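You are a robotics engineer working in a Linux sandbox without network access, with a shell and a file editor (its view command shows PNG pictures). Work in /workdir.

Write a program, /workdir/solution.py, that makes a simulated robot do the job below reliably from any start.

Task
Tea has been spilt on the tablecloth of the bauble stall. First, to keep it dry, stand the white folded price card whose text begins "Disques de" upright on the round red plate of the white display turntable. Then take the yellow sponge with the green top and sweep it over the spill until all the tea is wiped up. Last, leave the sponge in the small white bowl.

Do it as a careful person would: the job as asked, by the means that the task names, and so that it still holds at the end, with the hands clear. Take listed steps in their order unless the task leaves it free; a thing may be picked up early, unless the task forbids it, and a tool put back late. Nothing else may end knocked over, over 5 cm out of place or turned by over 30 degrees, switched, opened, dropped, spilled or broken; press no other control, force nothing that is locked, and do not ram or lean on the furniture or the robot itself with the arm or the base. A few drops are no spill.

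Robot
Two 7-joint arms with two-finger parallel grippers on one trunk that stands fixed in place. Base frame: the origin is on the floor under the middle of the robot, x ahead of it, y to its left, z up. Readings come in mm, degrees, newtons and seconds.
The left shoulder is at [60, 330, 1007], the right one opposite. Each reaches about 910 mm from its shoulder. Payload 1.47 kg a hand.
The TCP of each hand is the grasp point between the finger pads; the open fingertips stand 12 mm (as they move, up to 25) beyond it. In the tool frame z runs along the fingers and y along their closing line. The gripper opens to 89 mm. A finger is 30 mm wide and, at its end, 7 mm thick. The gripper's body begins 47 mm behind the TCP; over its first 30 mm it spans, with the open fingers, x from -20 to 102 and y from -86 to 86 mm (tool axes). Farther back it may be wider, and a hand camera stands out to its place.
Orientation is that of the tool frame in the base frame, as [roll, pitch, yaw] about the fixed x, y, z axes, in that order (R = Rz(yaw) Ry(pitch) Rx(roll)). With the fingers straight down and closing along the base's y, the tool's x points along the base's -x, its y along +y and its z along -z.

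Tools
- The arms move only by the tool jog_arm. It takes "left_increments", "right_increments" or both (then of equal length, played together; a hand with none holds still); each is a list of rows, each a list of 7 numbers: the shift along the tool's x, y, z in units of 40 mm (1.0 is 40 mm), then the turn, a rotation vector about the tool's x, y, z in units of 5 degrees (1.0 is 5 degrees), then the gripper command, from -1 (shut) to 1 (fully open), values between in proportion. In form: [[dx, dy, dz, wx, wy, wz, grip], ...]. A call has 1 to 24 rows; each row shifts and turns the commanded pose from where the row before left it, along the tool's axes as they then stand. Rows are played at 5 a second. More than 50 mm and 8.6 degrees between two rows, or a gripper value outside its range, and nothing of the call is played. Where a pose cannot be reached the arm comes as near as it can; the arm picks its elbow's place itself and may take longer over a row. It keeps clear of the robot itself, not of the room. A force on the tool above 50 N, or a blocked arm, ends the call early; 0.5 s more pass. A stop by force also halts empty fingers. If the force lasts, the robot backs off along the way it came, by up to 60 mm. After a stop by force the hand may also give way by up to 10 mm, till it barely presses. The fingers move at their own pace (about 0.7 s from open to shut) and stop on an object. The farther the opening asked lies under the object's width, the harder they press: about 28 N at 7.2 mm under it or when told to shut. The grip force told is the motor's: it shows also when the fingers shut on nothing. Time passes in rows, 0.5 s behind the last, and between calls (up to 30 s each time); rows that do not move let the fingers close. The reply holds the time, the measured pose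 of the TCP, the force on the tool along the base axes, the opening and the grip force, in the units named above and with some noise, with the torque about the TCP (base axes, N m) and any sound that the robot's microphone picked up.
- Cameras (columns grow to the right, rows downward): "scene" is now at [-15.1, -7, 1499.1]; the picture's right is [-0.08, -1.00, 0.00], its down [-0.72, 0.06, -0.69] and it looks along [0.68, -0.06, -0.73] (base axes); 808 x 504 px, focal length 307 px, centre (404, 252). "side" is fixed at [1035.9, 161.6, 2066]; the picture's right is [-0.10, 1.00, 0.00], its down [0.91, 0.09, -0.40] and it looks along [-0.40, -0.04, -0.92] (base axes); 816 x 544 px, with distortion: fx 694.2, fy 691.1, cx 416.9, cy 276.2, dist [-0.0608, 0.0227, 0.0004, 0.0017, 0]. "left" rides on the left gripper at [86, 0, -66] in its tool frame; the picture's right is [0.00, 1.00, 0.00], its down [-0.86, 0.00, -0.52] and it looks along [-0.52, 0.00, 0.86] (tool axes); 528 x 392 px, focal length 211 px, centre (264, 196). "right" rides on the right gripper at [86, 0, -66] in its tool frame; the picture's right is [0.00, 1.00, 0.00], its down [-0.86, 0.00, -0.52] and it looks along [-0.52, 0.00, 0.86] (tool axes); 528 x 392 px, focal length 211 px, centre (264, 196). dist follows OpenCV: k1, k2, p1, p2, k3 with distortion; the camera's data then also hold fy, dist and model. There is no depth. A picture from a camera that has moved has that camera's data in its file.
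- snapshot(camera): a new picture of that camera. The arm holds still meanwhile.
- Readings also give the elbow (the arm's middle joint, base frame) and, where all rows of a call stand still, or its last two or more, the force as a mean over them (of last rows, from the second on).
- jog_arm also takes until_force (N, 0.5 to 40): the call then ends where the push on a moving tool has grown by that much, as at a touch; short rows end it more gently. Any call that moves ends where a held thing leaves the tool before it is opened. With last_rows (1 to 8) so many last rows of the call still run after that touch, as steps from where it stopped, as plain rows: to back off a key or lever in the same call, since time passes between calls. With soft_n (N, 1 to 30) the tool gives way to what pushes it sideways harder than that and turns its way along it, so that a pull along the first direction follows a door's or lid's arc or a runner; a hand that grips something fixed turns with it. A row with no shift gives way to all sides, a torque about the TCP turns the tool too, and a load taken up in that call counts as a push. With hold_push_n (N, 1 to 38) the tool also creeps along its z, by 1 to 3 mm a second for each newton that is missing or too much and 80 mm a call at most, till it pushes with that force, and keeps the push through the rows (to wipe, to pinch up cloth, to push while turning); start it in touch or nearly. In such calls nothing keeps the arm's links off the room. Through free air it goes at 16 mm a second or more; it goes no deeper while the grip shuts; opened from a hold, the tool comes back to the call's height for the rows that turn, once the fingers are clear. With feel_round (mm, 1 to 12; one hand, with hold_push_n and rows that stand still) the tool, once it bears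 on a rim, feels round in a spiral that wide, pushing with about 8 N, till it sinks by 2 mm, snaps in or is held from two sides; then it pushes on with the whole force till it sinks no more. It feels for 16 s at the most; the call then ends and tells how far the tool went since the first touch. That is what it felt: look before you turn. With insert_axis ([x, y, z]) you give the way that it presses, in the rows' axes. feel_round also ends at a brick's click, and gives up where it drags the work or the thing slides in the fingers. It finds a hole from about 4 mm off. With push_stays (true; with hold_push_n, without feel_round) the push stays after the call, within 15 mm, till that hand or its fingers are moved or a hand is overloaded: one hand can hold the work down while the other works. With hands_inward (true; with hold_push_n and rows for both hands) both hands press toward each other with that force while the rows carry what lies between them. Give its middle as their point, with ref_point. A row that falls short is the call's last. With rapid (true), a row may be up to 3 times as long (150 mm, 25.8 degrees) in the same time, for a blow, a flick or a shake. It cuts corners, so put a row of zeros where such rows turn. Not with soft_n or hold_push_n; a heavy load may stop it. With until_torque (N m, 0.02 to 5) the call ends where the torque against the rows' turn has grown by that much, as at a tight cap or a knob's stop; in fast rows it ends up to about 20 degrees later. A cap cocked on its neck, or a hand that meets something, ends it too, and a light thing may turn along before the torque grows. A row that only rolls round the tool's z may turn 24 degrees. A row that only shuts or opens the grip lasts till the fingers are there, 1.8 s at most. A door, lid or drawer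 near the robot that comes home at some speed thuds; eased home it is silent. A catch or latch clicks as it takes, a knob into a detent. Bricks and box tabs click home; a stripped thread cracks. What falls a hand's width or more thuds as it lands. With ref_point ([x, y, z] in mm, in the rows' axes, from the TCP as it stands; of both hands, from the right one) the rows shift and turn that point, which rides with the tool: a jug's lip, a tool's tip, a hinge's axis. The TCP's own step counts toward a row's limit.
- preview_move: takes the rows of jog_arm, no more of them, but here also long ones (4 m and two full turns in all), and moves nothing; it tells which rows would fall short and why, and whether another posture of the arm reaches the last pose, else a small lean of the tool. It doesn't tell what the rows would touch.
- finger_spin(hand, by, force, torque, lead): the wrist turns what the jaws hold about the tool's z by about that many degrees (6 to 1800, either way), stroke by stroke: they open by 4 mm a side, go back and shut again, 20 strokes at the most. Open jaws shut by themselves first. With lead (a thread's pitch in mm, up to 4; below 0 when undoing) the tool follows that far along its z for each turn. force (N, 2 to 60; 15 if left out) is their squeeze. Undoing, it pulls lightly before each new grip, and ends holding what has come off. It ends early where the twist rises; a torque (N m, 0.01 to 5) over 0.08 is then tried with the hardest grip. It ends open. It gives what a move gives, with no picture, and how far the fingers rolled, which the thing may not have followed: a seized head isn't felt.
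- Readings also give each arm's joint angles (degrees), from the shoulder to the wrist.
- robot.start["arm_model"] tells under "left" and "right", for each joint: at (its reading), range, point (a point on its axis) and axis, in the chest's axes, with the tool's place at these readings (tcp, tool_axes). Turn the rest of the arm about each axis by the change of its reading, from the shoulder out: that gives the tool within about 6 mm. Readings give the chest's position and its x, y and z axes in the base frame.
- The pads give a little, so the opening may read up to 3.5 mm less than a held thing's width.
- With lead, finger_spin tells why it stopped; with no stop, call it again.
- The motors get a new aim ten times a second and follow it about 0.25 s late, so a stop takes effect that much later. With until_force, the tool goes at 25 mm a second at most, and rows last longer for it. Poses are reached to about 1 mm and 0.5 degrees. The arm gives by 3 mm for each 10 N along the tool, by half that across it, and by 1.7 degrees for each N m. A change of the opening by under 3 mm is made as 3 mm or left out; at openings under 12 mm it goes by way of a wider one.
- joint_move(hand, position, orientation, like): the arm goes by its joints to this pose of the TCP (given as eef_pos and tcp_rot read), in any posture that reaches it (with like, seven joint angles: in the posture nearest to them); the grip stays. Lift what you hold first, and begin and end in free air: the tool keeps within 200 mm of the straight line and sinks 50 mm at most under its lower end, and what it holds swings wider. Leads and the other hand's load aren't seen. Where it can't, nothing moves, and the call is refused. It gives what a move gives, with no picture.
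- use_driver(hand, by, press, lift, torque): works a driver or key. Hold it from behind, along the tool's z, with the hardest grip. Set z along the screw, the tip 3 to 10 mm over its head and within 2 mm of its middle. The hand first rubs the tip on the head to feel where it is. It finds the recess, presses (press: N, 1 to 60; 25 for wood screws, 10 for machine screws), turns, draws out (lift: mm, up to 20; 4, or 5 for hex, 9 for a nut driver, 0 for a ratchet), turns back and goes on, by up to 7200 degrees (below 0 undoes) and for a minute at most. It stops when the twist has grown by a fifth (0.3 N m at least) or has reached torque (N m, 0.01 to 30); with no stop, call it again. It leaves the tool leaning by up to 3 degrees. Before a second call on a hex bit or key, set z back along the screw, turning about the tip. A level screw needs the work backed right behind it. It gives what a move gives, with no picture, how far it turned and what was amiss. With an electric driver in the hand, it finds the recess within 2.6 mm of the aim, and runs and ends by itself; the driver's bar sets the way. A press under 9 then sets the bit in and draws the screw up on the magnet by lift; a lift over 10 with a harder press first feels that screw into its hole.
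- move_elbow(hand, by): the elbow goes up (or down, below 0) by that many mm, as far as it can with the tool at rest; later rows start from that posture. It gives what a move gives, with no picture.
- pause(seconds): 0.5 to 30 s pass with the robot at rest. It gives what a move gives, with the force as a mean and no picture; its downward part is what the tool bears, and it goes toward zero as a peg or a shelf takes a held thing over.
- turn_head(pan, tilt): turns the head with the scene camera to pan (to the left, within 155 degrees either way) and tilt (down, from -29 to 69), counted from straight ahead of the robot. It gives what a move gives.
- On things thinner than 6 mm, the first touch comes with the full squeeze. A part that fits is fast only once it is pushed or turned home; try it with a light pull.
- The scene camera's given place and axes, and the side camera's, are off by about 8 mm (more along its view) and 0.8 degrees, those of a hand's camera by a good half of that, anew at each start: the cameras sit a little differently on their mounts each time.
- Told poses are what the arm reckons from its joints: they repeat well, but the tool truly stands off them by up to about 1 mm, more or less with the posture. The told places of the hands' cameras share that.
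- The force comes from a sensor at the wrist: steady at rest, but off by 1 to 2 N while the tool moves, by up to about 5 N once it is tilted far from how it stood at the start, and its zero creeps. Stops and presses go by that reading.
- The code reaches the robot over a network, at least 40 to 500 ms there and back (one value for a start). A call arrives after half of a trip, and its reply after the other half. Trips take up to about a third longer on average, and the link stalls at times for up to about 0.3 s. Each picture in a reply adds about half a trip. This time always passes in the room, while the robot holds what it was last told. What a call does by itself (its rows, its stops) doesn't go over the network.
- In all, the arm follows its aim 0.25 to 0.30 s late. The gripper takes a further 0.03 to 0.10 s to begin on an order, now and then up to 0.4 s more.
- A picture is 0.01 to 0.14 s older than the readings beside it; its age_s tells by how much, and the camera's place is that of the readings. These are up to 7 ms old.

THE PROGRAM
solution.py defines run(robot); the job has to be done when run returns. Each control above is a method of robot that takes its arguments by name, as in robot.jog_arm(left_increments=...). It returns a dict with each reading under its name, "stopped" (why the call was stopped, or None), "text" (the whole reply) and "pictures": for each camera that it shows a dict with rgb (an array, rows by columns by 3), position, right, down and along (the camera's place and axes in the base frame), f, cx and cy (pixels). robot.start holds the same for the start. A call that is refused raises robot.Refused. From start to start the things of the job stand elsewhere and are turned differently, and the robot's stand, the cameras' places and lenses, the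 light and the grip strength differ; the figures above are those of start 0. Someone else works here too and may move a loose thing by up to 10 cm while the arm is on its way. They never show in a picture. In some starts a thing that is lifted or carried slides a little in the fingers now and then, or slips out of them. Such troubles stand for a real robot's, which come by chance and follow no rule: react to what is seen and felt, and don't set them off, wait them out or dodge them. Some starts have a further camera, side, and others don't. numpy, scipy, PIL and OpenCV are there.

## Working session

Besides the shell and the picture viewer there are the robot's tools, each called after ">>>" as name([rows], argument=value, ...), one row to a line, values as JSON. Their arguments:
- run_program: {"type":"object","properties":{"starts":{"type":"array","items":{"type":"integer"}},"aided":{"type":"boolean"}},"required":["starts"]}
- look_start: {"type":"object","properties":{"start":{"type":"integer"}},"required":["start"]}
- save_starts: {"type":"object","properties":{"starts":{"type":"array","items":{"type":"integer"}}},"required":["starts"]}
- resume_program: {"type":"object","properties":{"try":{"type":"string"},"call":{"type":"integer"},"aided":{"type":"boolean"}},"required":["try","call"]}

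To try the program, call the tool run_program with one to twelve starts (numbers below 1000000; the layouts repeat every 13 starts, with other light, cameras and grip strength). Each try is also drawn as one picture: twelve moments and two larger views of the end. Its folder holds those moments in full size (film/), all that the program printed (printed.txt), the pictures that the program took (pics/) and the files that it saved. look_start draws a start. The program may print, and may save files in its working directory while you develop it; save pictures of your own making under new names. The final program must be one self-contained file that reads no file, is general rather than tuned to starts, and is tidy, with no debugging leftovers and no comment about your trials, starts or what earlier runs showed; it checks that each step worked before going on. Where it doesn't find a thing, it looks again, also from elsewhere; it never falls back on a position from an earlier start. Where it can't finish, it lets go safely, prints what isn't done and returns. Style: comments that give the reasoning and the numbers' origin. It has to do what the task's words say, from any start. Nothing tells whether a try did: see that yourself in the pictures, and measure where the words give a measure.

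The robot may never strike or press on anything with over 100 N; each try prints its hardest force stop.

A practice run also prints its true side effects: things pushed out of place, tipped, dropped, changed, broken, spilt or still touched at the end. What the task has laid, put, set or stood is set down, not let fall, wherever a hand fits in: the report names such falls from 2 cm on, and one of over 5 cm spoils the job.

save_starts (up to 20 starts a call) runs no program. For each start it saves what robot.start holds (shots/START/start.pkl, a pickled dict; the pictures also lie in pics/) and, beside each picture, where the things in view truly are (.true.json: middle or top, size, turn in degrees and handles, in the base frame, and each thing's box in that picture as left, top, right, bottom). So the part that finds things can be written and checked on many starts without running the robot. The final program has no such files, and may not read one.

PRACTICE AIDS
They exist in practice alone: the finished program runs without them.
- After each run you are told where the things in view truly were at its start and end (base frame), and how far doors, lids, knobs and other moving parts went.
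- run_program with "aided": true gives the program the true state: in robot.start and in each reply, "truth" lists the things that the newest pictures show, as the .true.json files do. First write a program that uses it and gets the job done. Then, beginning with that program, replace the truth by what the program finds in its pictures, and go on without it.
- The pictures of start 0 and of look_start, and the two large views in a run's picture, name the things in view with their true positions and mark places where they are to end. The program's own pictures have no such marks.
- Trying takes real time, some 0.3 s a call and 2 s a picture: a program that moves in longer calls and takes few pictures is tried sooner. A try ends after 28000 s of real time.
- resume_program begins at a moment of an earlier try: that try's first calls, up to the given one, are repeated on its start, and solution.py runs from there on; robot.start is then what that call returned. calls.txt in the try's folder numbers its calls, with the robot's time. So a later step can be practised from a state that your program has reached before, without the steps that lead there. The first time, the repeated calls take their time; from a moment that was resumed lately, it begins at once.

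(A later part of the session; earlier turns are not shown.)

```bash
cd /workdir && cat src/b_map.py src/c_arm.py
```

```text
def tea_in(view, near=None):
    """Points of the cloth that are wet: the largest puddle, or all that lie near a known one."""
    points = lattice((400, -600), (900, 600), 2)
    wet = view.at(view.tea, points) > 0.5
    # The sponge's yellow sides blur into the colour of tea.
    sponge = cv2.morphologyEx(np.uint8(view.surface["sponge"] > 0), cv2.MORPH_OPEN, disc(2))
    wet &= view.at(cv2.dilate(sponge, disc(4)), points) < 0.5
    wet = ndimage.binary_opening(wet, np.ones((2, 2)))
    if near is not None:
        return points[wet & near(points)]
    # Wood and jute have the colour of tea too, but don't lie in the midst of white cloth.
    cloth = view.at(view.cloth, points) > 0.5
    labels, _ = ndimage.label(ndimage.binary_fill_holes(ndimage.binary_closing(wet, disc(2))))
    sizes = np.bincount(labels.ravel())
    for label in 1 + np.argsort(-sizes[1:])[:6]:
        away = ndimage.distance_transform_edt(labels != label)
        if sizes[label] > 100 and cloth[(away > 3) & (away < 8)].mean() > 0.4:
            return points[labels == label]
    return np.zeros((0, 3))


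class Stall:
    """A map of the table from above: bare cloth, the spill, the job's things, other wares."""

    LOW, HIGH, CELL = (350.0, -600.0), (900.0, 750.0), 5.0

    def __init__(self, views):
        self.points = lattice(self.LOW, self.HIGH, self.CELL)
        self.things = {}
        self.spill = np.zeros(self.points.shape[:2], bool)
        # What stands on a spot hides it from every view, so one clear view shows it bare.
        cloth = np.any([view.at(view.cloth, self.points) > 0.5 for view in views], 0)
        cloth = ndimage.binary_opening(ndimage.binary_closing(cloth, disc(1)), disc(3))
        columns = cloth.any(0)
        if columns.sum() < 50:
            raise Impossible("no tablecloth is in view")
        # The table's front edge: a line through where the cloth begins, whatever hides parts of it.
        x, y = self.points[..., 0], self.points[..., 1]
        slope, front = siegelslopes(x[cloth.argmax(0)[columns], 0], y[0, columns])
        self.inland = (x - front - slope * y + self.CELL).astype(np.float32)
        self.wares = ~cloth & (self.inland > 15)

    def at(self, grid, points):
        return sample(grid, (points[..., 1::-1] - self.LOW[::-1]) / self.CELL)

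    def distance(self, cells):
        return ndimage.distance_transform_edt(~cells) * self.CELL

    def footprint(self, name, margin=0.0):
        _, place, yaw = self.things[name]
        if name in ("bowl", "plate"):
            radius = BOWL_RADIUS + 3 if name == "bowl" else TURNTABLE_RADIUS
            return apart(self.points, place) < radius + margin
        size = np.array(CARD if name == "card" else SPONGE)
        return (abs((self.points - place) @ turn_z(yaw))[..., :2] < size[:2] / 2 + margin).all(2)

    def note(self, name, found):
        """Enter a thing.  At its first place, what wasn't cloth is it and its shadow."""
        first = name not in self.things
        self.things[name] = found
        if first:
            self.wares &= ~self.footprint(name, 25)

    def note_spill(self, tea):
        cells = np.rint((tea[:, :2] - self.LOW) / self.CELL).astype(int)
        self.spill[cells[:, 0], cells[:, 1]] = True
        self.wares &= self.distance(self.spill) > 10

    def heights(self, without):
        """How far things stand above the cloth, leaving out the one in hand.

        The pictures have no depth, so other wares are taken to rise with the distance from bare
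        cloth: steeply to the 3 to 4 cm of the blanket, and on to the 10 cm of the largest baubles.
        """
        inward = self.distance(~self.wares)
        heights = np.minimum(3 * inward, np.minimum(25 + inward, 105))
        tall = {"card": CARD[2], "sponge": SPONGE[2], "bowl": BOWL_HEIGHT, "plate": PLATE_HEIGHT}
        for name, found in self.things.items():
            if name != without:
                top = found.place[2] - TABLE + tall[name]
                heights = np.maximum(heights, top * self.footprint(name))
        return heights.astype(np.float32)

    def places(self, near=None, within=np.inf, every=1):
        """Where a thing may stand: on the table or, if that is known, on the plate."""
        places = self.points[::every, ::every][self.inland[::every, ::every] > 12]
        if near is not None:
            places = places[apart(places, near) < within]
        if "plate" in self.things:
            places[apart(places, self.things["plate"].place) < PLATE_RADIUS, 2] += PLATE_HEIGHT
        return places

    def room(self, without):
        """The distance from each spot to the nearest that isn't bare, dry cloth."""
        return np.minimum(self.distance((self.heights(without) > 0) | self.spill), self.inland)

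    def harm(self, name):
        """How bad it is if the thing slips out over each spot.  On bare cloth it lands as it was
        held; on other things it topples; off the table's edge it is lost."""
        heights = self.heights(name)
        harm = (1 + 3 * self.spill + np.where(heights > 0, 10 + heights / 3, 0)
                + 100 * np.exp(-np.maximum(self.inland, 0) / 8))
        covered = disc(50 / self.CELL)   # about half the diagonal of the card or the sponge
        return cv2.filter2D(harm.astype(np.float32), -1, covered / covered.sum())

    def clearance(self, name, feet, headings):
        """How high the thing's foot is carried: 15 mm over what lies under it or within 10 mm of
        it, since it may have slid several millimetres in the fingers."""
        half = np.array(CARD if name == "card" else SPONGE)[:2] / 2 + 10
        grid = half * np.mgrid[-1:1:9j, -1:1:7j].reshape(2, -1).T
        under = feet[:, None] + grid @ np.stack([toward(headings), toward(headings + 90)], 1)
        return TABLE + 15 + self.at(self.heights(name), under).max(1)

    def way(self, name, start, end, toll):
        """Points for the foot of a carried thing: the way of least harm and toll."""
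        harm = (self.harm(name) + toll).ravel()
        index = np.arange(toll.size).reshape(toll.shape)
        links = []
        for step in ((0, 1), (1, 0), (1, 1), (1, -1), (1, 2), (1, -2), (2, 1), (2, -1)):
            a = index[2:-2, 2:-2].ravel()
            b = a + step[0] * index.shape[1] + step[1]
            links.append((np.hypot(*step) * (harm[a] + harm[b]), a, b))
        costs, a, b = map(np.concatenate, zip(*links))
        graph = sparse.csr_matrix((costs, (a, b)), (index.size,) * 2)
        first, cell = (apart(self.points, p).argmin() for p in (start, end))
        before = dijkstra(graph, directed=False, indices=first, return_predecessors=True)[1]
        cells = [cell]
        while before[cells[-1]] >= 0:
            cells.append(before[cells[-1]])
        way = np.vstack([start, self.points.reshape(-1, 3)[cells[-2:0:-1]], end])
        way[1:-1] = ndimage.uniform_filter1d(way, 5, axis=0, mode="nearest")[1:-1]
        return np.vstack([[start] * 6, way, [end] * 6])   # time for turning on the spot


# ---------------------------------------------------------------------------------------- arms

SHOULDER = {"left": np.array([60.0, 330.0, 1007.0]), "right": np.array([60.0, -330.0, 1007.0])}
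CLEAR = TABLE + 165   # at this height of the TCP the fingertips pass over the card on the plate


def pose_at(point, heading, lean):
    """Poses from points, headings and leans that broadcast against each other."""
    return np.stack(np.broadcast_arrays(*np.moveaxis(point, -1, 0), heading, lean), -1)


def tool_axes(pose):
    """The tool's x, y and z as the rows of a matrix."""
    ahead, lean = toward(pose[..., 3]), np.radians(pose[..., 4:])
    return np.stack([ahead * np.cos(lean) + UP * np.sin(lean), np.cross(ahead, UP),
                     ahead * np.sin(lean) - UP * np.cos(lean)], -2)


def bearing(side, point):
    out = point[..., :3] - SHOULDER[side]
    return np.degrees(np.arctan2(out[..., 1], out[..., 0]))


def viewing(side, point, eye):
    """The easiest pose that has the camera at the eye, or not far above it.

    The camera is set 31 degrees toward the fingers; the point comes to lie 11 degrees from the
    picture's middle, on the side that they don't hide.
    """
    turns, ups = np.mgrid[-75:76:25, 0:121:30].reshape(2, -1)
    headings, eyes = bearing(side, point) + turns, eye + ups[:, None] * UP
    tilts = np.degrees(np.arctan2(((point - eyes) * toward(headings)).sum(1), eyes[:, 2] - point[2]))
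    poses = pose_at(eyes, headings, np.maximum(31 + tilts - 11, 0))
    poses[:, :3] -= CAMERA_PLACE @ tool_axes(poses)
    return poses[(strain(side, poses) + abs(turns) / 100 + ups / 60).argmin()]


def strain(side, pose):
    """How hard a pose is for the arm: 0 at ease, 1 near a limit, infinite beyond it.

    By the arm model the wrist joint lies 247 mm behind the TCP and 76 mm to the shoulder's side
    of the tool's axis, and 220 to 649 mm from the shoulder.  The last joint ends where the
    camera faces the shoulder; the elbow's swing shifts that by up to 40 degrees.
    """
    fingers = tool_axes(pose)[..., 2, :]
    wrist = pose[..., :3] - 247 * fingers - SHOULDER[side]
    along = (wrist * fingers).sum(-1)
    reach = np.hypot(along, np.linalg.norm(np.cross(wrist, fingers), axis=-1) - 76)
    twist = abs(wrap(pose[..., 3] - bearing(side, pose)))
    lean = abs(pose[..., 4])
    cost = (np.maximum(reach - 560, 0) / 70) ** 2 + (twist / 130) ** 2 + (lean / 60) ** 2
    return np.where((reach > 235) & (reach < 632) & (twist + lean < 125), cost, np.inf)


def clash(stall, heights, pose, opening):
    """By how many millimetres the hand, at its worst point, would dip into things on the map."""
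    finger = opening / 2 + 7
    hull = np.array([(x, s * y, z) for s in (1, -1) for x, y, z in (
        (15, finger, 20), (-15, finger, 20), (15, finger + 15, -12), (-15, finger + 15, -12),
        (20, 86, -47), (-20, 86, -47), (-20, 25, -47), (60, 45, -47), (102, 25, -47),
        (-45, 25, -120), (-45, 25, -170))])
    points = pose[..., None, :3] + hull @ tool_axes(pose)
    under = stall.at(heights, points)
    return np.where(under > 1, under + TABLE + 5 - points[..., 2], 0).max(-1).clip(0)


class Hand:
    """One arm, moved through poses."""

    def __init__(self, robot, side):
        self.robot, self.side = robot, side
        self.readings = robot.start
        self.opening = 89.0
        self.level = 0.0   # the lean at which what it holds is level
        self.mounting = Mounting()

    def read(self, name):
        return self.readings[f"{self.side}_{name}"]

    def rotation(self):
        return Rotation.from_euler("xyz", self.read("tcp_rot"), degrees=True).as_matrix()

    def pose(self):
        """The measured pose.  The last joint tells on which turn the heading is, so that going
        straight from one heading to another never leads through that joint's stop."""
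        point, (_, across, fingers) = np.array(self.read("eef_pos")), self.rotation().T
        heading = np.degrees(np.arctan2(across[0], -across[1]))
        lean = np.degrees(np.arctan2(fingers @ toward(heading), -fingers[2]))
        last_joint = self.read("joint angles")[6] * (1 if self.side == "left" else -1)
        roughly = bearing(self.side, point) + last_joint
        return pose_at(point, roughly + wrap(heading - roughly), lean)

    def play(self, rows, **options):
        self.readings = self.robot.jog_arm(**{f"{self.side}_increments": rows}, **options)
        return self.readings["stopped"]

    def row(self, shift=(0, 0, 0), turn=(0, 0, 0)):
        return [*np.divide(shift, 40).tolist(), *np.divide(turn, 5).tolist(), self.opening / 44.5 - 1]

    def follow(self, poses, step=40.0, sideways=40.0, mend=True, **options):
        """Go through the poses.  A row is at most 7 degrees and step mm, or sideways mm along the
        fingers' closing line.  Returns why the hand stopped, if it did."""
        poses = np.vstack([self.pose(), poses])
        poses[1:, 3] = wrap(poses[1:, 3])
        legs = np.diff(poses, axis=0)
        length = np.max([np.linalg.norm(legs[:, :3], axis=1) / step,
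                         abs((legs[:, :3] * toward(poses[1:, 3] + 90)).sum(1)) / sideways,
                         np.linalg.norm(legs[:, 3:], axis=1) / 7], 0)
        marks = np.append(0, np.cumsum(length + 1e-6))
        stops = np.linspace(0, marks[-1], int(np.ceil(marks[-1])) + 1)[1:]
        targets = np.stack([np.interp(stops, marks, column) for column in poses.T], 1)
        for first in range(0, len(targets), 24):
            point, axes, rows = np.array(self.read("eef_pos")), self.rotation().T, []
            for target in targets[first:first + 24]:
                turn = Rotation.from_matrix(axes @ tool_axes(target).T).as_rotvec(degrees=True)
                rows.append(self.row(axes @ (target[:3] - point), turn))
                point, axes = target[:3], tool_axes(target)
            stopped = self.play(rows, **options)
            if stopped:
                return stopped
            miss = self.pose() - target
            if np.linalg.norm(miss[:3]) > 8 or abs(wrap(miss[3:])).max() > 5:
                # Rows count from the commanded pose, which a push leaves off the measured one.
                if mend and np.linalg.norm(self.read("force")) < 5:
                    return self.follow(targets[first + len(rows) - 1:], step, sideways, False, **options)
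                raise Mishap(f"the {self.side} arm fell short")
        return None

    def go(self, poses, **options):
        stopped = self.follow(poses, **options)
        if stopped:
            raise Mishap(stopped)

    def shift(self, by, **options):
        return self.follow([self.pose() + np.append(by, (0, 0))], **options)

    def travel(self, pose):
        """With an empty hand: up, across above everything, and down."""
        start = self.pose()
        if apart(start, pose) < 25 and abs(start - pose)[3:].max() < 25:
            return self.go([pose])
        over = [np.array([*p[:2], max(p[2], CLEAR), *p[3:]]) for p in (start, pose)]
        if over[0][2] > start[2] + 3:
            self.go(over[:1])
        return self.go([over[1], pose])

    def grip(self, opening):
        """Three still rows give the fingers the 0.7 s that they need."""
        self.opening = min(float(opening), 89.0)
        self.play([self.row()] * 3)

    def holds(self):
        """Holding takes 4 to 7 N.  A thing that slides makes the grip slack for an instant."""
        if self.opening > 50:
            return False
        if self.read("grasp_force") < 1.2:
            self.readings = self.robot.pause(seconds=0.7)
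        return self.read("grasp_force") > 1.2

    def look(self):
        picture = self.robot.snapshot(camera=self.side)["pictures"][self.side]
        full = self.holds()
        if not full:
            self.mounting.learn(picture)
        return View(picture, self.mounting.error, self.read("opening"), full)

    def calibrate(self):
        """The camera's mounting shows best in pictures that differ in place, heading and lean."""
        out = 1 if self.side == "left" else -1
        for y, height, heading, lean in ((100, 180, 60, 5), (360, 300, 60, 45), (230, 240, 0, 25),
                                         (100, 300, -60, 45), (360, 180, -60, 5)):
            self.travel(np.array([550.0, out * y, TABLE + height, out * heading, lean]))
            self.look()

    def look_at(self, point, eye):
        self.travel(viewing(self.side, point, eye))
        return self.look()

    def look_down(self, point, height):
        """A picture from that height over the cloth, with the camera pointing straight down."""
        eye = np.append(point[:2], TABLE + height) - 0.2 * height * toward(bearing(self.side, point))
        return self.look_at(np.append(point[:2], TABLE), eye)

    def wound_up(self):
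        """The elbow wanders from move to move, and takes joints 1, 3 and 5 toward their stops."""
        return np.abs(self.read("joint angles")[:5:2]).max() > 115

    def park(self):
        """Aside and above the table's level, out of the other arm's way, in an easy posture."""
        out = 1 if self.side == "left" else -1
        rest = np.array([410.0, out * 530.0, TABLE + 280, out * 20.0, 0.0])
        if abs(self.pose() - rest).max() > 10:
            with suppress(Mishap):   # a joint at its stop: the move by joints below gets it there
                self.shift((rest[2] - self.pose()[2]) * UP)
                self.go([rest])
            self.readings = self.robot.joint_move(
                hand=self.side, position=rest[:3].tolist(), like=[0, -17, -20, 120, 0, 75, 0],
                orientation=Rotation.from_matrix(tool_axes(rest).T).as_euler("xyz", True).tolist())
```

```bash
cd /workdir && cat src/d_job.py
```

```text
# ----------------------------------------------------------------------------------------- job

# How a thing is taken: its size, the height of the fingertips over its foot, how far ahead of its
# middle they are, and the openings for coming down around it and for holding it.
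# The fingertips meet the card's leaves 35 mm under the fold, where they are 24 mm apart; 8 mm less
# presses with some 6 N, half of what would crease it.  The sponge is held across its width,
# squashed by 14 mm, and near one end: the fingers have no room to open inside the bowl, and this
# keeps them above its rim when the other end is in.
Grasp = namedtuple("Grasp", "size tips ahead open shut")
GRASP = {"card": Grasp(CARD, 39.0, 0.0, 62.0, 16.0), "sponge": Grasp(SPONGE, 10.0, 25.0, 78.0, 46.0)}
LEANS = np.arange(0.0, 46.0, 5.0)
HEADINGS = np.arange(-180.0, 180.0, 10.0)
BOWL_TILT, BOWL_FLOOR = 38.0, 8.0


def holding(name, foot, heading, level, tilt=0.0):
    """The hand's pose when the thing's middle is over that point and its lowest edge is as high.

    The thing is level at the hand's lean `level`, and is now tilted by `tilt` beyond that.  The
    fingers are 30 mm wide, so a leaning one reaches lower with its corner, and farther ahead.
    """
    grasp, lean, tipped = GRASP[name], np.radians(level), np.radians(tilt)
    rise = grasp.tips + fingertip(0) * np.cos(lean) + 15 * abs(np.sin(lean))
    ahead = grasp.ahead * (1 - level / 90)
    up = rise * np.cos(tipped) + ahead * np.sin(tipped) + grasp.size[0] / 2 * abs(np.sin(tipped))
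    ahead = ahead * np.cos(tipped) - (rise - grasp.size[2] / 2) * np.sin(tipped)
    offset = np.multiply.outer(up, UP) + np.asarray(ahead)[..., None] * toward(heading)
    return pose_at(foot + offset, heading, level + tilt)


def foot_of(name, pose, level):
    """The reverse of holding."""
    from_origin = holding(name, np.zeros(3), pose[..., 3], level, pose[..., 4] - level)
    return (pose - from_origin)[..., :3]


def raised(pose, by):
    return pose + np.array([0, 0, by, 0, 0])


class Job:
    def __init__(self, robot):
        self.robot = robot
        self.hands = {side: Hand(robot, side) for side in ("right", "left")}
        self.stall = None
        self.tea = None

    # Looking

    def use(self, side):
        """That hand, with the other one out of its way."""
        for other in self.hands.values():
            if other.side != side:
                other.park()
        if self.hands[side].wound_up() and not self.hands[side].holds():
            self.hands[side].park()
        return self.hands[side]

    def survey(self, attempt):
        """Pictures of the whole front of the stall; each attempt has other viewpoints."""
        height, forward = ((340, 0), (400, 70), (300, -30))[attempt % 3]
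        spots = (("left", 130), ("left", 430), ("right", -60), ("right", -340))
        return [self.use(side).look_down(np.array([590.0 + forward, y, TABLE]), height)
                for side, y in spots]

    def places_for(self, name, near=None, within=np.inf):
        places = self.stall.places(near, within)
        # The white sides of the bowl and of the turntable mustn't pass for the card.
        for other, found in self.stall.things.items():
            on_table = places[:, 2] == TABLE
            if other == "plate" and name != other:
                places = places[~on_table | (apart(places, found.place) > PLATE_RADIUS + 20)]
            if other == "bowl" and name == "card":
                places = places[apart(places, found.place) > BOWL_RADIUS + 10]
        if name in ("plate", "bowl"):
            places[:, 2] = TABLE
        return places

    def spot(self, name, views, near=None, within=np.inf, leeway=0.0):
        """Enter the thing in the map if the pictures show it."""
        found = fit(views, SHAPES[name], self.places_for(name, near, within))
        if name == "sponge" and "bowl" in self.stall.things:
            places = self.places_for("bowl", self.stall.things["bowl"].place, 60)
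            filled = fit(views, SHAPES["filled bowl"], places)
            if filled.score > max(found.score, SHAPES["filled bowl"].least):
                self.stall.note("bowl", filled)
                found = filled._replace(place=filled.place + BOWL_FLOOR * UP)
        if found.score < SHAPES[name].least - leeway:
            return None
        self.stall.note(name, found)
        return found

    def read_card(self, guess):
        """Look at both leaves of what may be the card; enter it in the map if the words are right."""
        for _ in range(2):   # a second time if it wasn't quite where the hand looked
            middle = guess.place + CARD[2] / 2 * UP
            eyes = guess.place + 110 * toward(guess.yaw + np.array([90.0, -90.0])) + 220 * UP
            strains = {side: max(strain(side, viewing(side, middle, eye)) for eye in eyes)
                       for side in self.hands}
            side = min(strains, key=strains.get)
            if not np.isfinite(strains[side]):
                return False
            views = [self.use(side).look_at(middle, eye) for eye in eyes]
            found = fit(views, SHAPES["card"], self.places_for("card", guess.place, 130))
            if found.score < 0.6:
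                return False
            # Other writing correlates by a third at most, the right words by twice that.
            if max(wording(view, found) for view in views) > 0.48:
                self.stall.note("card", found)
                return True
            if apart(found.place, guess.place) < 15 and abs(wrap(found.yaw - guess.yaw, 180)) < 20:
                break
            guess = found
        return False

    def search(self, name, views):
        """Spot a thing anywhere on the stall.  Other cards, labels and shadows fit the card's
        outline too, so its words are read."""
        if name != "card":
            return bool(self.spot(name, views))
        places = self.places_for(name)
        for _ in range(3):
            guess = fit(views, SHAPES[name], places)
            if guess.score < 0.5:
                break
            if self.read_card(guess):
                return True
            places = places[apart(places, guess.place) > 60]
        return False

    def take_stock(self):
        for side in self.hands:
            self.use(side).calibrate()
        missing = ["plate", "sponge", "bowl", "card"]
        for attempt in range(3):
            views = self.survey(attempt)
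            if self.stall is None:
                self.stall = Stall(views)
            missing = [name for name in missing if not self.search(name, views)]
            if self.tea is None:
                tea = max((tea_in(view) for view in views), key=len)
                if len(tea):
                    self.tea = tea
                    self.stall.note_spill(tea)
            if not missing and self.tea is not None:
                return
        raise Impossible(f"not found: {', '.join(missing) or 'the spill'}")

    def find(self, near, *names):
        """Look for things from two sides of where they should be, then from four, then everywhere."""
        hand = self.use("left" if near[1] > 0 else "right")
        point, views = np.append(near[:2], TABLE + 30), []
        for eyes in ([(-45, -85), (-45, 85)], [(65, 0), (-110, 0)]):
            if names:
                views += [hand.look_at(point, point + (x, y, 240)) for x, y in eyes]
                names = [name for name in names if not self.spot(name, views, near, 180)]
        for name in names:
            if name == "card":
                self.right_card(views, near)
            if not any(self.search(name, self.survey(attempt)) for attempt in range(2)):
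                raise Impossible(f"the {name} isn't to be seen anywhere")

    # Planning

    def effort(self, name, side, pose):
        """The cost of a pose that holds the thing, or is about to, and of the way up from it."""
        dip = clash(self.stall, self.stall.heights(name), pose, GRASP[name].open)
        return np.maximum(strain(side, pose), strain(side, raised(pose, 50))) + dip / 10

    def easiest(self, name, side, poses):
        poses = poses.reshape(-1, 5)
        costs = self.effort(name, side, poses)
        return costs.min(), poses[costs.argmin()]

    def free_spots(self, name, near):
        """The 250 best spots for standing the thing on bare cloth, and their costs."""
        room = self.stall.room(name)[::2, ::2]
        spots, room = self.stall.points[::2, ::2][room > 0], room[room > 0]
        costs = (np.maximum(65 - room, 0) / 20) ** 2 + apart(spots, near) / 300
        best = np.argsort(costs)[:250]
        return spots[best], costs[best]

    def plan(self, name, cost_of_rest, holder):
        """Choose the hand and the grip: (side, pose of the grasp, pose of a stop or None).

        The hand must lean the same way at the grasp as at the goal, and neither arm reaches
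        the whole stall.  So it may be best, or the only way, to stand the thing on bare cloth
        first, turned to suit the hand that takes it on from there.
        """
        _, place, yaw = self.stall.things[name]
        ends = np.array([0.0, 180.0])
        rest = {side: np.array([cost_of_rest(side, lean) for lean in LEANS]) for side in self.hands}
        grasps = holding(name, place, wrap(yaw + ends)[:, None], LEANS)
        taking = {side: self.effort(name, side, grasps) for side in self.hands}
        if holder:   # then the first grip is the one that it has
            for side, costs in taking.items():
                costs[:] = np.where((LEANS == holder.level) & (side == holder.side), 0, np.inf)
        plans = []
        for side in self.hands:
            total = taking[side] + rest[side]
            plans.append((total.min(), side, grasps.reshape(-1, 5)[total.argmin()], None))

        spots, crowding = self.free_spots(name, place)
        stops = holding(name, spots[:, None, None], HEADINGS[:, None], LEANS)
        setting = {side: self.effort(name, side, stops) for side in self.hands}
        onward = np.min([(setting[side] + rest[side]).min(2) for side in self.hands], 0)
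        onward = np.minimum(onward, np.roll(onward, len(HEADINGS) // 2, 1))
        for side in self.hands:
            # The 2 stands for the chances of a mishap that one more grasp brings.
            total = 2 + taking[side].min(0) + setting[side] + (onward.T + crowding).T[..., None]
            best = np.unravel_index(total.argmin(), total.shape)
            grasp = grasps[taking[side][:, best[2]].argmin(), best[2]]
            plans.append((total.min(), side, grasp, stops[best]))
        cost, *plan = min(plans, key=lambda p: p[0])
        if not np.isfinite(cost):
            raise Impossible(f"no hand can bring the {name} where it has to go")
        return plan

    # Handling

    def holder(self):
        return next((hand for hand in self.hands.values() if hand.holds()), None)

    def grasp(self, name, side, pose):
        """Close that hand on the thing and return it, or None if the plan has to be made anew."""
        hand, before = self.use(side), self.stall.things[name]
        hand.opening = GRASP[name].open
        hand.travel(raised(pose, 55))
        # Someone may have moved it meanwhile, by up to 10 cm.
        found = self.spot(name, [hand.look()], before.place, 130, leeway=0.1)
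        if not found:
            self.find(before.place, name)
            return None
        turned = wrap(found.yaw - pose[3], 180)
        if apart(found.place, before.place) > 12 or abs(turned) > 10:
            return None
        hand.level = pose[4]
        self.close_on(hand, name, holding(name, found.place, pose[3] + turned, hand.level))
        return hand

    def close_on(self, hand, name, pose):
        hand.go([raised(pose, 45)])
        if hand.follow([pose], step=6, until_force=4):
            # A finger has landed on something.  If that is low, like the blanket's hem, a grip
            # from just above it still holds; the fingertips come forward by 6 mm as they close.
            if hand.pose()[2] > pose[2] + 10:
                raise Mishap(f"a finger landed on something beside the {name}")
            hand.shift(7 * UP)
        if name == "card":
            hand.grip(30)   # the last stretch is then slow enough not to strike it
        hand.grip(GRASP[name].shut)
        if not hand.holds():
            raise Mishap(f"the fingers closed beside the {name}")

    def take(self, name, cost_of_rest):
        """Get the thing into a grip that suits the rest of the step; returns the hand."""
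        for _ in range(10):
            holder = self.holder()
            side, pose, stop = self.plan(name, cost_of_rest, holder)
            hand = holder or self.grasp(name, side, pose)
            if hand and stop is None:
                return hand
            if hand:
                self.carry(hand, name, stop)
                self.set_down(hand, name, stop)
        raise Mishap(f"the {name} could not be taken")

    def lengthwise(self, hand, feet, tilts, last):
        """Headings that keep the card's fold along its way, as far as the arm allows, and end
        with the last one if that is given.  A card that slips out while it goes sideways is
        thrown over by its speed and by the finger behind it; one that goes lengthwise stands."""
        run = np.gradient(feet, axis=0)[:, :2]
        across = run @ toward(HEADINGS + 90)[:, :2].T
        poses = holding("card", feet[:, None] + 45 * UP, HEADINGS, hand.level, tilts[:, None])
        costs = np.minimum(self.effort("card", hand.side, poses), 100) + (across / 3) ** 2
        # The cheapest sequence of headings, found point by point; 10 degrees of turning cost 1.
        turning = abs(HEADINGS[:, None] - HEADINGS) / 10
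        total, before = abs(HEADINGS - hand.pose()[3]) / 10, []
        for cost in costs:
            before.append((total + turning).argmin(1))
            total = (total + turning).min(1) + cost
        chosen = [(total if last is None else total + abs(HEADINGS - wrap(last)) / 10).argmin()]
        for choice in before[:0:-1]:
            chosen.insert(0, choice[chosen[0]])
        headings = HEADINGS[chosen]
        headings[:4] = hand.pose()[3]
        if last is not None:
            headings[-4:] = wrap(last)
        return ndimage.uniform_filter1d(headings, 7, mode="nearest")

    def carry(self, hand, name, goal, any_heading=False):
        """Bring what the hand holds to a goal's place and attitude, just clear of what is there."""
        start = hand.pose()
        here, there = (foot_of(name, pose, hand.level) for pose in (start, goal))

        def attitudes(feet):   # heading and tilt, changing evenly on the way
            gone = apart(feet, here) / (apart(feet, here) + apart(feet, there) + 1e-6)
            return (start[3] + gone * (wrap(goal[3]) - start[3]),
                    start[4] + gone * (goal[4] - start[4]) - hand.level)

        headings, tilts = attitudes(self.stall.points)
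< truncated lines 304-326 >
..., feet, HEADINGS)
        poses = holding("sponge", feet, HEADINGS, hand.level, max(38 - hand.level, 0))
        costs = (self.effort("sponge", hand.side, poses)
                 + self.stall.at(self.stall.harm("sponge"), feet) / 5)
        if not np.isfinite(costs.min()):
            raise Mishap("the hand can't look there with the sponge in it")
        self.carry(hand, "sponge", poses[costs.argmin()])
        return hand.look()

    def touch_down(self, hand, pose, force):
        """Lower the hand until what it holds bears on something, at about that pose's height."""
        if hand.pose()[2] > pose[2] + 18:
            hand.go([raised(pose, 15)], step=15)
        stopped = hand.follow([raised(pose, -12)], step=2, until_force=force)
        if not stopped or not hand.holds():
            raise Mishap("nothing bore on the hand where it was lowered")

    def set_down(self, hand, name, pose):
        self.touch_down(hand, pose, 2)
        hand.grip(GRASP[name].open)
        hand.shift(55 * UP, step=20)
        self.stall.note(name, Found(1.0, foot_of(name, pose, hand.level), pose[3]))

    def put_aside(self, hand, name):
        """Stand what the hand holds on bare cloth near by."""
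        spots, crowding = self.free_spots(name, hand.pose())
        # The lean is kept within what the table allows; a card left 30 degrees off drops on its feet.
        tilt = np.clip(hand.level, 0, 62) - hand.level
        poses = holding(name, spots[:, None], HEADINGS, hand.level, tilt)
        costs = self.effort(name, hand.side, poses) + crowding[:, None]
        pose = poses.reshape(-1, 5)[costs.argmin()]
        self.carry(hand, name, pose)
        self.set_down(hand, name, pose)

    def right_card(self, views, near):
        """If the pictures show the card lying or leaning, put it on its feet and look again."""
        score, middle, turn = fit_tumbled(views, self.stall.places(near, 200, every=2))
        if score < 0.72:
            return
        if abs(turn[2, 1]) > 0.55:   # over by a third of a right angle, it can't right itself
            self.roll_upright(middle, turn)
        elif turn[2, 2] > -0.3:
            self.lift_upright(middle, turn)
        else:
            raise Impossible("the card is stuck upside down")
        raise Mishap("the card had tumbled")

    def choose(self, options):
        """The hand and the pose of the cheapest of some (cost, side, pose)."""
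        cost, side, pose = min(options, key=lambda option: option[0])
        if not np.isfinite(cost):
            raise Impossible("the card has tumbled out of reach")
        return self.use(side), pose

    def roll_upright(self, middle, turn):
        """A card that lies on one leaf can't be gripped, but it can be rolled back on to its feet:
        the fingertips press on the raised foot and draw it over the other one."""
        feet = [middle + turn @ (0, y, -CARD[2] / 2) for y in (-CARD[1] / 2, CARD[1] / 2)]
        pivot, edge = sorted(feet, key=lambda foot: foot[2])
        across = np.degrees(np.arctan2(turn[0, 0], -turn[1, 0]))
        outward = toward(across) * np.sign((pivot - middle) @ toward(across))
        start = np.arctan2((edge - pivot) @ outward, (edge - pivot)[2])
        # The tips overlap the leaf by 8 of their 30 mm; from 17 mm on they would hold it down.
        angles = np.append(start, np.linspace(max(start, 0.45), 1.25, 6))[:, None]
        arc = (pivot + (CARD[1] * np.sin(angles) + 7) * outward
               + (CARD[1] * np.cos(angles) + fingertip(30)) * UP)
        hand, arc = self.choose([(strain(side, poses).max(), side, poses) for side in self.hands
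                                 for poses in pose_at(arc, wrap(across + np.array([[0], [180]])), 0.0)])
        hand.opening = 30.0
        hand.travel(raised(arc[0], 30))
        if start < 0.3:   # until the edge is past the top, only friction draws it along
            hand.follow([raised(arc[0], 3)], step=5, until_force=3)
            hand.play([hand.row()] * 16, hold_push_n=3)
            if hand.pose()[2] < arc[0, 2] - 10:
                raise Mishap("the fingers missed the card's edge")
            draw = CARD[1] * (0.3 - np.sin(start)) * tool_axes(arc[0]) @ outward
            hand.play([hand.row(draw / 24)] * 24, hold_push_n=3)
        hand.follow(arc[1:], step=2, until_force=4)
        hand.shift(60 * UP, step=15)

    def lift_upright(self, middle, turn):
        """Take a card that leans on something, or stands on its end, and stand it on bare cloth."""
        middle = middle + 12 * turn[2, 0] * turn[:, 0]   # toward the fold's higher end
        along, options = np.degrees(np.arctan2(-turn[0, 1], turn[1, 1])), []
        for heading in (along, wrap(along + 180)):
            slope = np.arctan2(turn[:, 2] @ toward(heading), turn[2, 2])
            foot = middle - (CARD[2] * np.cos(slope) + CARD[0] * abs(np.sin(slope))) / 2 * UP
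            for level in np.degrees(slope) + np.arange(-15, 65, 5):
                pose = holding("card", foot, heading, level, -np.degrees(slope))
                options += [(self.effort("card", side, pose) + ((level - 20) / 50) ** 2, side,
                             (pose, level)) for side in self.hands if -25 < level < 92]
        hand, (pose, level) = self.choose(options)
        hand.opening, hand.level = 80.0, level
        hand.travel(raised(pose, 70))
        self.close_on(hand, "card", pose)
        hand.shift(15 * UP, step=5)
        self.put_aside(hand, "card")

    def free_hands(self, name):
        """Leave both hands empty, open and clear.  Returns where the lower one last was."""
        readings = self.robot.pause(seconds=0.5)
        for hand in self.hands.values():
            hand.readings = readings
        hand = min(self.hands.values(), key=lambda hand: hand.pose()[2])
        if hand.holds():
            try:
                self.put_aside(hand, name)
            except Mishap:
                if hand.holds():   # then it is set down right here, on whatever is there
                    hand.shift((TABLE + 25 - hand.pose()[2]) * UP, step=4, until_force=2)
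        last = hand.pose()[:3]
        hand.grip(GRASP[name].open)
        hand.shift(max(CLEAR - last[2], 0) * UP, step=20)
        return last

    def persist(self, name, step):
        """Repeat a step until it tells that it worked."""
        lost = False
        for _ in range(15):
            try:
                if lost:
                    self.find(self.free_hands(name), name)
                lost = False
                if step():
                    return
            except Mishap as mishap:
                print(f"Looking again: {mishap}"[:110])
                lost = True
        raise Impossible(f"too many mishaps with the {name}")

    def still_there(self, name, view, least):
        """Check in a picture, taken with a full hand, that a goal hasn't been moved."""
        before = self.stall.things[name].place
        found = fit([view], SHAPES[name], self.places_for(name, before, 130))
        if found.score < least:
            self.put_aside(self.holder(), "card" if name == "plate" else "sponge")
            self.find(before, name)
            return False
        self.stall.note(name, found)
        return apart(found.place, before) < 15

    # The steps

    def over_plate(self, side, lean):
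        top = self.stall.things["plate"].place + PLATE_HEIGHT * UP
        return self.easiest("card", side, holding("card", top, HEADINGS, lean))

    def card_is_on_plate(self):
        """Upright, as the fitted shape is, and with its whole foot on the plate."""
        card, plate = (self.stall.things[name].place for name in ("card", "plate"))
        return card[2] > TABLE and apart(card, plate) < PLATE_RADIUS - np.hypot(*CARD[:2]) / 2 - 7

    def stand_card(self):
        if not self.card_is_on_plate():
            hand = self.take("card", lambda side, lean: self.over_plate(side, lean)[0])
            goal = self.over_plate(hand.side, hand.level)[1]
            self.carry(hand, "card", goal, any_heading=True)
            goal[3] = hand.pose()[3]
            if not self.still_there("plate", hand.look(), 0.4):   # the hand hides a third of it
                return False
            self.set_down(hand, "card", goal)
            self.find(goal[:3], "plate", "card")
        return self.card_is_on_plate()

    def strokes(self, side, lean):
        """The best set of strokes over the tea: (cost, a pair of poses for each stroke).

        The sponge goes sideways, so that the fingers push it rather than drag it.  Each stroke
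        runs on past the tea as far as the bowl, the wares and the table's edge allow.
        """
        heights = self.stall.heights("sponge")
        taken = heights > 15
        half = np.array([SPONGE[0] / 2, SPONGE[1] / 2, 0])
        outline = half * [(u, v, 0) for u in (-1, -0.5, 0, 0.5, 1) for v in (-1, 0, 1)]
        best = np.inf, []
        for heading in HEADINGS[::2]:
            turn = turn_z(heading)
            tea = self.tea @ turn
            low, high = tea.min(0), tea.max(0)
            # The sponge's ends overhang the tea by 12 mm, and the lanes overlap by half.
            spare = max((high - low)[0] / 2 + 12 - half[0], 0)
            lanes = (low + high)[0] / 2 + np.linspace(-spare, spare, int(np.ceil(spare / 22)) + 1)
            along = np.arange(low[1] - 15, high[1] + 20, 5)
            cost, strokes, left = 0.0, [], np.ones(len(tea), bool)
            for lane in lanes:
                feet = np.array([(lane, y, TABLE) for y in along]) @ turn.T
                poses = holding("sponge", feet, heading, lean)
                strains = strain(side, poses)
                free = (np.isfinite(strains) & (self.stall.at(self.stall.inland, feet) > 20)
                        & (clash(self.stall, heights, poses, 48) < 8)
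                        & (self.stall.at(taken, feet[:, None] + outline @ turn.T).max(1) < 0.5))
                runs = ndimage.label(free)[0]
                if free.sum() < 3:
                    continue
                run = np.flatnonzero(runs == np.bincount(runs[free]).argmax())
                strokes.append(poses[run[[0, -1]]])
                cost = max(cost, strains[run].max() + 1 - len(run) / len(along))
                left &= ((abs(tea[:, 0] - lane) > half[0] - 5)
                         | (tea[:, 1] < along[run[0]] - half[1] + 8)
                         | (tea[:, 1] > along[run[-1]] + half[1] - 8))
            if strokes and left.mean() < 0.5:
                best = min(best, (cost + 20 * left.mean(), np.array(strokes)), key=lambda b: b[0])
        return best

    def in_bowl(self, side, level):
        """The best pose for the sponge in the bowl: (cost, pose).

        The sponge is longer than the bowl is wide, so it goes in with its free end down.  It then
        lies on the rim with that end against the far wall, its lowest edge 8 mm over the cloth
        and its middle 12 mm from the bowl's toward the raised end.
        """
        feet = self.stall.things["bowl"].place + BOWL_FLOOR * UP + 12 * toward(HEADINGS)
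        poses = holding("sponge", feet, HEADINGS, level, BOWL_TILT)
        costs = np.maximum(strain(side, poses), self.effort("sponge", side, raised(poses, 10)))
        # Leaning farther, the gripper's body would come down on the rim.
        return costs.min() if level + BOWL_TILT < 70 else np.inf, poses[costs.argmin()]

    def wipe(self):
        hand = self.take("sponge", lambda side, lean: (self.strokes(side, lean)[0]
                                                       + min(self.in_bowl(side, lean)[0], 4)))
        strokes = self.strokes(hand.side, hand.level)[1]
        if not len(strokes):
            raise Impossible("the rest of the tea is out of the sponge's reach")
        # Down at the stroke's end that has the most room, then there and back along each stroke.
        room = np.minimum(self.stall.distance(self.stall.heights("sponge") > 0), self.stall.inland)
        room = self.stall.at(room, foot_of("sponge", strokes, hand.level))
        first, end = np.unravel_index(room.argmax(), room.shape)
        strokes = strokes[np.argsort(abs(np.arange(len(strokes)) - first))]
        path = strokes[:, [end, 1 - end, end]].reshape(-1, 5)
        self.carry(hand, "sponge", path[0])
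        self.touch_down(hand, path[0], 3)
        for pose in raised(path[1:], hand.pose()[2] - 1.5 - path[0, 2]):
            # The tea may reach the blanket; a stroke that meets it has gone as far as it can.
            hand.follow([pose], step=5, until_force=6)
            if not hand.holds():
                raise Mishap("the sponge slipped out of the fingers")
        view = self.peek(hand, self.stall.points[self.stall.spill].mean(0), 150)
        near = self.stall.distance(self.stall.spill) < 25
        self.tea = tea_in(view, lambda points: self.stall.at(near, points) > 0.5)
        print("tea left", len(self.tea))
        return len(self.tea) < 5

    def sponge_is_in_bowl(self):
        return self.stall.things["sponge"].place[2] == TABLE + BOWL_FLOOR

    def leave_sponge(self):
        self.stall.spill[:] = False
        if not self.sponge_is_in_bowl():
            hand = self.take("sponge", lambda side, lean: self.in_bowl(side, lean)[0])
            view = self.peek(hand, self.stall.things["bowl"].place, 125)
            if not self.still_there("bowl", view, SHAPES["bowl"].least):
                return False
            goal = self.in_bowl(hand.side, hand.level)[1]
            # In on a slant, so that the low end passes well inside the rim.
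            slant = np.append(UP + 0.4 * toward(goal[3]), (0, 0))
            self.carry(hand, "sponge", goal + 55 * slant)
            hand.go([goal + 30 * slant], step=10)
            stopped = hand.follow([goal - 12 * slant], step=2, until_force=3)
            if not (stopped and hand.holds() and hand.pose()[2] < goal[2] + 15):
                raise Mishap("the sponge didn't come to rest deep in the bowl")
            hand.grip(70)
            hand.grip(89)
            hand.shift(-50 * tool_axes(goal)[2], step=15)
            self.find(goal[:3], "sponge")
        return self.sponge_is_in_bowl()

    def check_card(self):
        self.find(self.stall.things["plate"].place, "plate", "card")
        return self.stand_card()


def run(robot):
    job = Job(robot)
    steps = [("stand the card on the turntable", "card", job.stand_card),
             ("wipe up the tea", "sponge", job.wipe),
             ("leave the sponge in the bowl", "sponge", job.leave_sponge),
             ("see that the card still stands", "card", job.check_card)]
    try:
        job.take_stock()
        while steps:
            job.persist(*steps[0][1:])
            steps.pop(0)
        print("Done.")
    except (Impossible, Mishap, robot.Refused) as trouble:
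        print(f"Stopped: {trouble}. Not done: {'; '.join(step[0] for step in steps)}.")
        with suppress(Mishap, robot.Refused):
            job.free_hands(steps[0][1])
```

```bash
cd /workdir && sed -n 215,250p src/d_job.py; cat src/z_debug.py; cat lg.sh show.py ev.py sub.py
```

```text
            plans.append((total.min(), side, grasp, stops[best]))
        cost, *plan = min(plans, key=lambda p: p[0])
        if not np.isfinite(cost):
            raise Impossible(f"no hand can bring the {name} where it has to go")
        return plan

    # Handling

    def holder(self):
        return next((hand for hand in self.hands.values() if hand.holds()), None)

    def grasp(self, name, side, pose):
        """Close that hand on the thing and return it, or None if the plan has to be made anew."""
        hand, before = self.use(side), self.stall.things[name]
        hand.opening = GRASP[name].open
        hand.travel(raised(pose, 55))
        # Someone may have moved it meanwhile, by up to 10 cm.
        found = self.spot(name, [hand.look()], before.place, 130, leeway=0.1)
        if not found:
            self.find(before.place, name)
            return None
        turned = wrap(found.yaw - pose[3], 180)
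        if apart(found.place, before.place) > 12 or abs(turned) > 10:
            return None
        hand.level = pose[4]
        self.close_on(hand, name, holding(name, found.place, pose[3] + turned, hand.level))
        return hand

    def close_on(self, hand, name, pose):
        hand.go([raised(pose, 45)])
        if hand.follow([pose], step=6, until_force=4):
            # A finger has landed on something.  If that is low, like the blanket's hem, a grip
            # from just above it still holds; the fingertips come forward by 6 mm as they close.
            if hand.pose()[2] > pose[2] + 10:
                raise Mishap(f"a finger landed on something beside the {name}")
            hand.shift(7 * UP)


# ======================= development only =======================
import pickle as _pk, traceback as _tb, time as _time
_LOG=open('moves.txt','w'); _PICS=[]; _MOUNT={}; _TR={}
_N={'card':'christmas disc price card','sponge':'sponge','bowl':'weighing bowl','plate':'turntable'}
def _log(*a): print(*a,file=_LOG,flush=True)
def _short():
    o=[]
    for k,n in _N.items():
        if n in _TR and k!='lying card':
            t=_TR[n]; o.append(f"{k[0]}{[int(v) for v in t.get('centre',t.get('top'))]}"+(f"y{t.get('yaw')}t{t.get('tilt')}" if k=='card' else ''))
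    return ' '.join(o).replace(', ',',')
class _Spy:
    def __init__(s,r): s._r=r; s.start=r.start; s.Refused=r.Refused; s.n=0
    def __getattr__(s,name):
        def call(**kw):
            r=getattr(s._r,name)(**kw); s.n+=1
            for t in r.get('truth') or []: _TR[t['name']]=t
            if name=='snapshot':
                _PICS.append(dict(n=s.n,hand=kw['camera'],pic=r['pictures'][kw['camera']],truth=dict(_TR),fits=[])); _log(s.n,'snap',kw['camera'],'pic',len(_PICS)-1,_short())
            elif name=='jog_arm':
                h='left' if 'left_increments' in kw else 'right'
                o={k:v for k,v in kw.items() if 'incr' not in k}
                _log(s.n,f"t{r['t']}",h[0],len(kw[h+'_increments']),o or '',*[str(r[h+'_'+k]).replace(' ','') for k in('eef_pos','tcp_rot','force','opening','grasp_force')],'q',str([int(v) for v in r[h+'_joint angles']]).replace(' ',''),(r['stopped'] or '')[:70],_short() if r[h+'_grasp_force']>1 or r['stopped'] else '')
            elif name=='joint_move': _log(s.n,f"t{r['t']}",name,kw['hand'],r[kw['hand']+'_joint angles'],r['stopped'])
            else: _log(s.n,name,kw)
            return r
        return call
_fit=fit
def fit(views,shape,places):
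    t0=_time.process_time(); f=_fit(views,shape,places); k=[k for k,v in SHAPES.items() if v is shape]; k=k[0] if k else 'other'; e=''
    if _N.get(k) in _TR and f.place is not None:
        t=_TR[_N[k]]; e=f"err {np.round(f.place[:2]-t.get('centre',t.get('top'))[:2],1)}"+(f" {wrap(f.yaw-t['yaw'],180):.1f}" if k=='card' else '')
    _log('   fit',k,len(views),f"{f.score:.2f}",f.place,f"{f.yaw:.1f}",e,f"{_time.process_time()-t0:.1f}s")
    if _PICS: _PICS[-1]['fits'].append((k,len(views),tuple(f)))
    return f
_look=Hand.look
def _lk(s):
    v=_look(s); _PICS[-1]['mount']=s.mounting.error.copy(); _log('   mounting',s.side,len(s.mounting.seen),len(s.mounting.pairs),s.mounting.error.round(2)); return v
Hand.look=_lk
_ft=fit_tumbled
def fit_tumbled(v,p):
    r=_ft(v,p); _log('   tumbled',round(r[0],2),r[1],r[2][2].round(2),_short()); return r
_wording=wording
def wording(v,c):
    w=_wording(v,c); _log('   words',round(float(w),2)); return w
_plan=Job.plan
def _p(s,name,c,h):
    r=_plan(s,name,c,h); _log('   plan',name,r[0],np.round(r[1]),None if r[2] is None else np.round(r[2])); return r
Job.plan=_p
_run=run
_print=print
def print(*a,**k):
    _print(*a,**k)
    if 'file' not in k: _log('>>',*a)
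def run(robot):
    try: _run(_Spy(robot))
    except Exception: _print(_tb.format_exc()[-900:])
    _pk.dump(_PICS,open('log.pkl','wb'))
#!/bin/bash
# lg.sh run from [to]
sed -n "/$2/,${3:-\$}p" runs/$1/moves.txt | sed -E 's/stopped in row ([0-9]+) \((left|right) hand\): the force[^c]*c[^c]*(mu|muc|much)? /TOUCH\1 /; s/stopped in row ([0-9]+) \((left|right) hand\): the held thing[^;]*;?/LEFT\1/; s/ p\[.*//; s/\.[0-9]([],])/\1/g; s/\{.until_force.: /{/' | cut -c1-200
"""show.py cols scale run:idx,idx ... -> view/m1.png with fits drawn"""
import sys,pickle,cv2,numpy as np,core as S
from mont import mont
ims=[];lab=[]
for a in sys.argv[3:]:
    r,idx=a.split(':');L=pickle.load(open(f'runs/{r}/log.pkl','rb'))
    for i in (range(len(L)) if idx=='all' else map(int,idx.split(','))):
        e=L[i];p=e['pic'];im=p['rgb'][...,::-1].copy()
        for k,n,f in e['fits']:
            if f[1] is None or k not in S.SHAPES: continue
            P=S.SHAPES[k].edges[:,0]@S.turn_z(f[2]).T+f[1];d=(P-p['position'])@np.array([p['right'],p['down'],p['along']]).T
            for u in (np.array([p['cx'],p['cy']])+p['f']*d[:,:2]/d[:,2:]):
                x,y=np.rint(u).astype(int)
                if 0<=x<528 and 0<=y<392: im[y,x]=(255,0,255)
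        ims.append(im);lab.append(f"{r} {i} "+' '.join(f"{k}{f[0]:.2f}" for k,n,f in e['fits']))
mont(ims,'view/m1.png',int(sys.argv[1]),float(sys.argv[2]),lab)
"""ev.py run... : compact events"""
import sys,re,glob,numpy as np
for r in sys.argv[1:]:
  for d in sorted(glob.glob(f'runs/{r}*')):
    print('==',d[5:]); L=open(d+'/moves.txt').read().split('\n'); fmax=0; out=[]
    for i,l in enumerate(L):
        m=re.match(r'(\d+) t[\d.]+ (.) (\d+) (\{.*\})? ?(\[\S+\]) (\[\S+\]) (\[\S+\]) (\S+) (\S+) q (\S+) (.*)',l)
        if m:
            f=np.linalg.norm(eval(m[7])); fmax=max(fmax,f); q=eval(m[10])
            tr=re.sub(r'.*?(?=c\[|s\[)','',m[11],count=1); tr=re.sub(r' b\[.*','',tr)
            if 'left the' in m[11] or f>9 or max(abs(q[0]),abs(q[2]),abs(q[4]),abs(q[6]))>165:
                out.append(f"{m[1]}{m[2]} {np.round(eval(m[5])).astype(int)} F{f:.0f} o{m[8]} {'LEFT' if 'left the' in m[11] else ''} {tr} {q if max(map(abs,q[::2]))>165 else ''}")
        elif l.startswith('>>'): out.append(l[:60] if 'stopped in' not in l else '>> '+l[40:85])
        elif 'tumbled' in l: out.append(l[:150])
        elif 'words' in l: out[-1:]=[(out[-1] if out else '')+' w'+l.split()[1]]
        elif 'plan' in l:
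            s=re.sub(r'\.(?=[ \]])','',re.sub(r'\s+',' ',l)).replace('[ ','[')
            out.append(s)
        elif ' fit ' in l:
            m=re.match(r'\s+fit (\w+(?: bowl| card)?) (\d) (\S+) (\[.*?\]|None) \S+ (?:err (\[.*?\]))?',l)
            sc=float(m[3]); e=np.linalg.norm([float(x) for x in m[5][1:-1].split()]) if m[5] else 0
            if m[1] not in('filled bowl','lying card') and (sc<(0.5 if m[1]=='plate' else 0.66) or e>12): out.append(f" fit {m[1]} {m[2]} {sc} e{e:.0f}")
    print('\n'.join(out)); print('Fmax',round(fmax,1))
A,B,C,D,Z=('src/'+n for n in('a_see.py','b_map.py','c_arm.py','d_job.py','z_debug.py'))
def sub(path,a,b):
    s=open(path).read(); assert s.count(a)==1,(path,a,s.count(a)); open(path,'w').write(s.replace(a,b))
def between(path,a,b,new):
    s=open(path).read(); assert s.count(a)==1,(a,s.count(a)); i=s.index(a); j=s.index(b,i+1); open(path,'w').write(s[:i]+new+s[j:])
```

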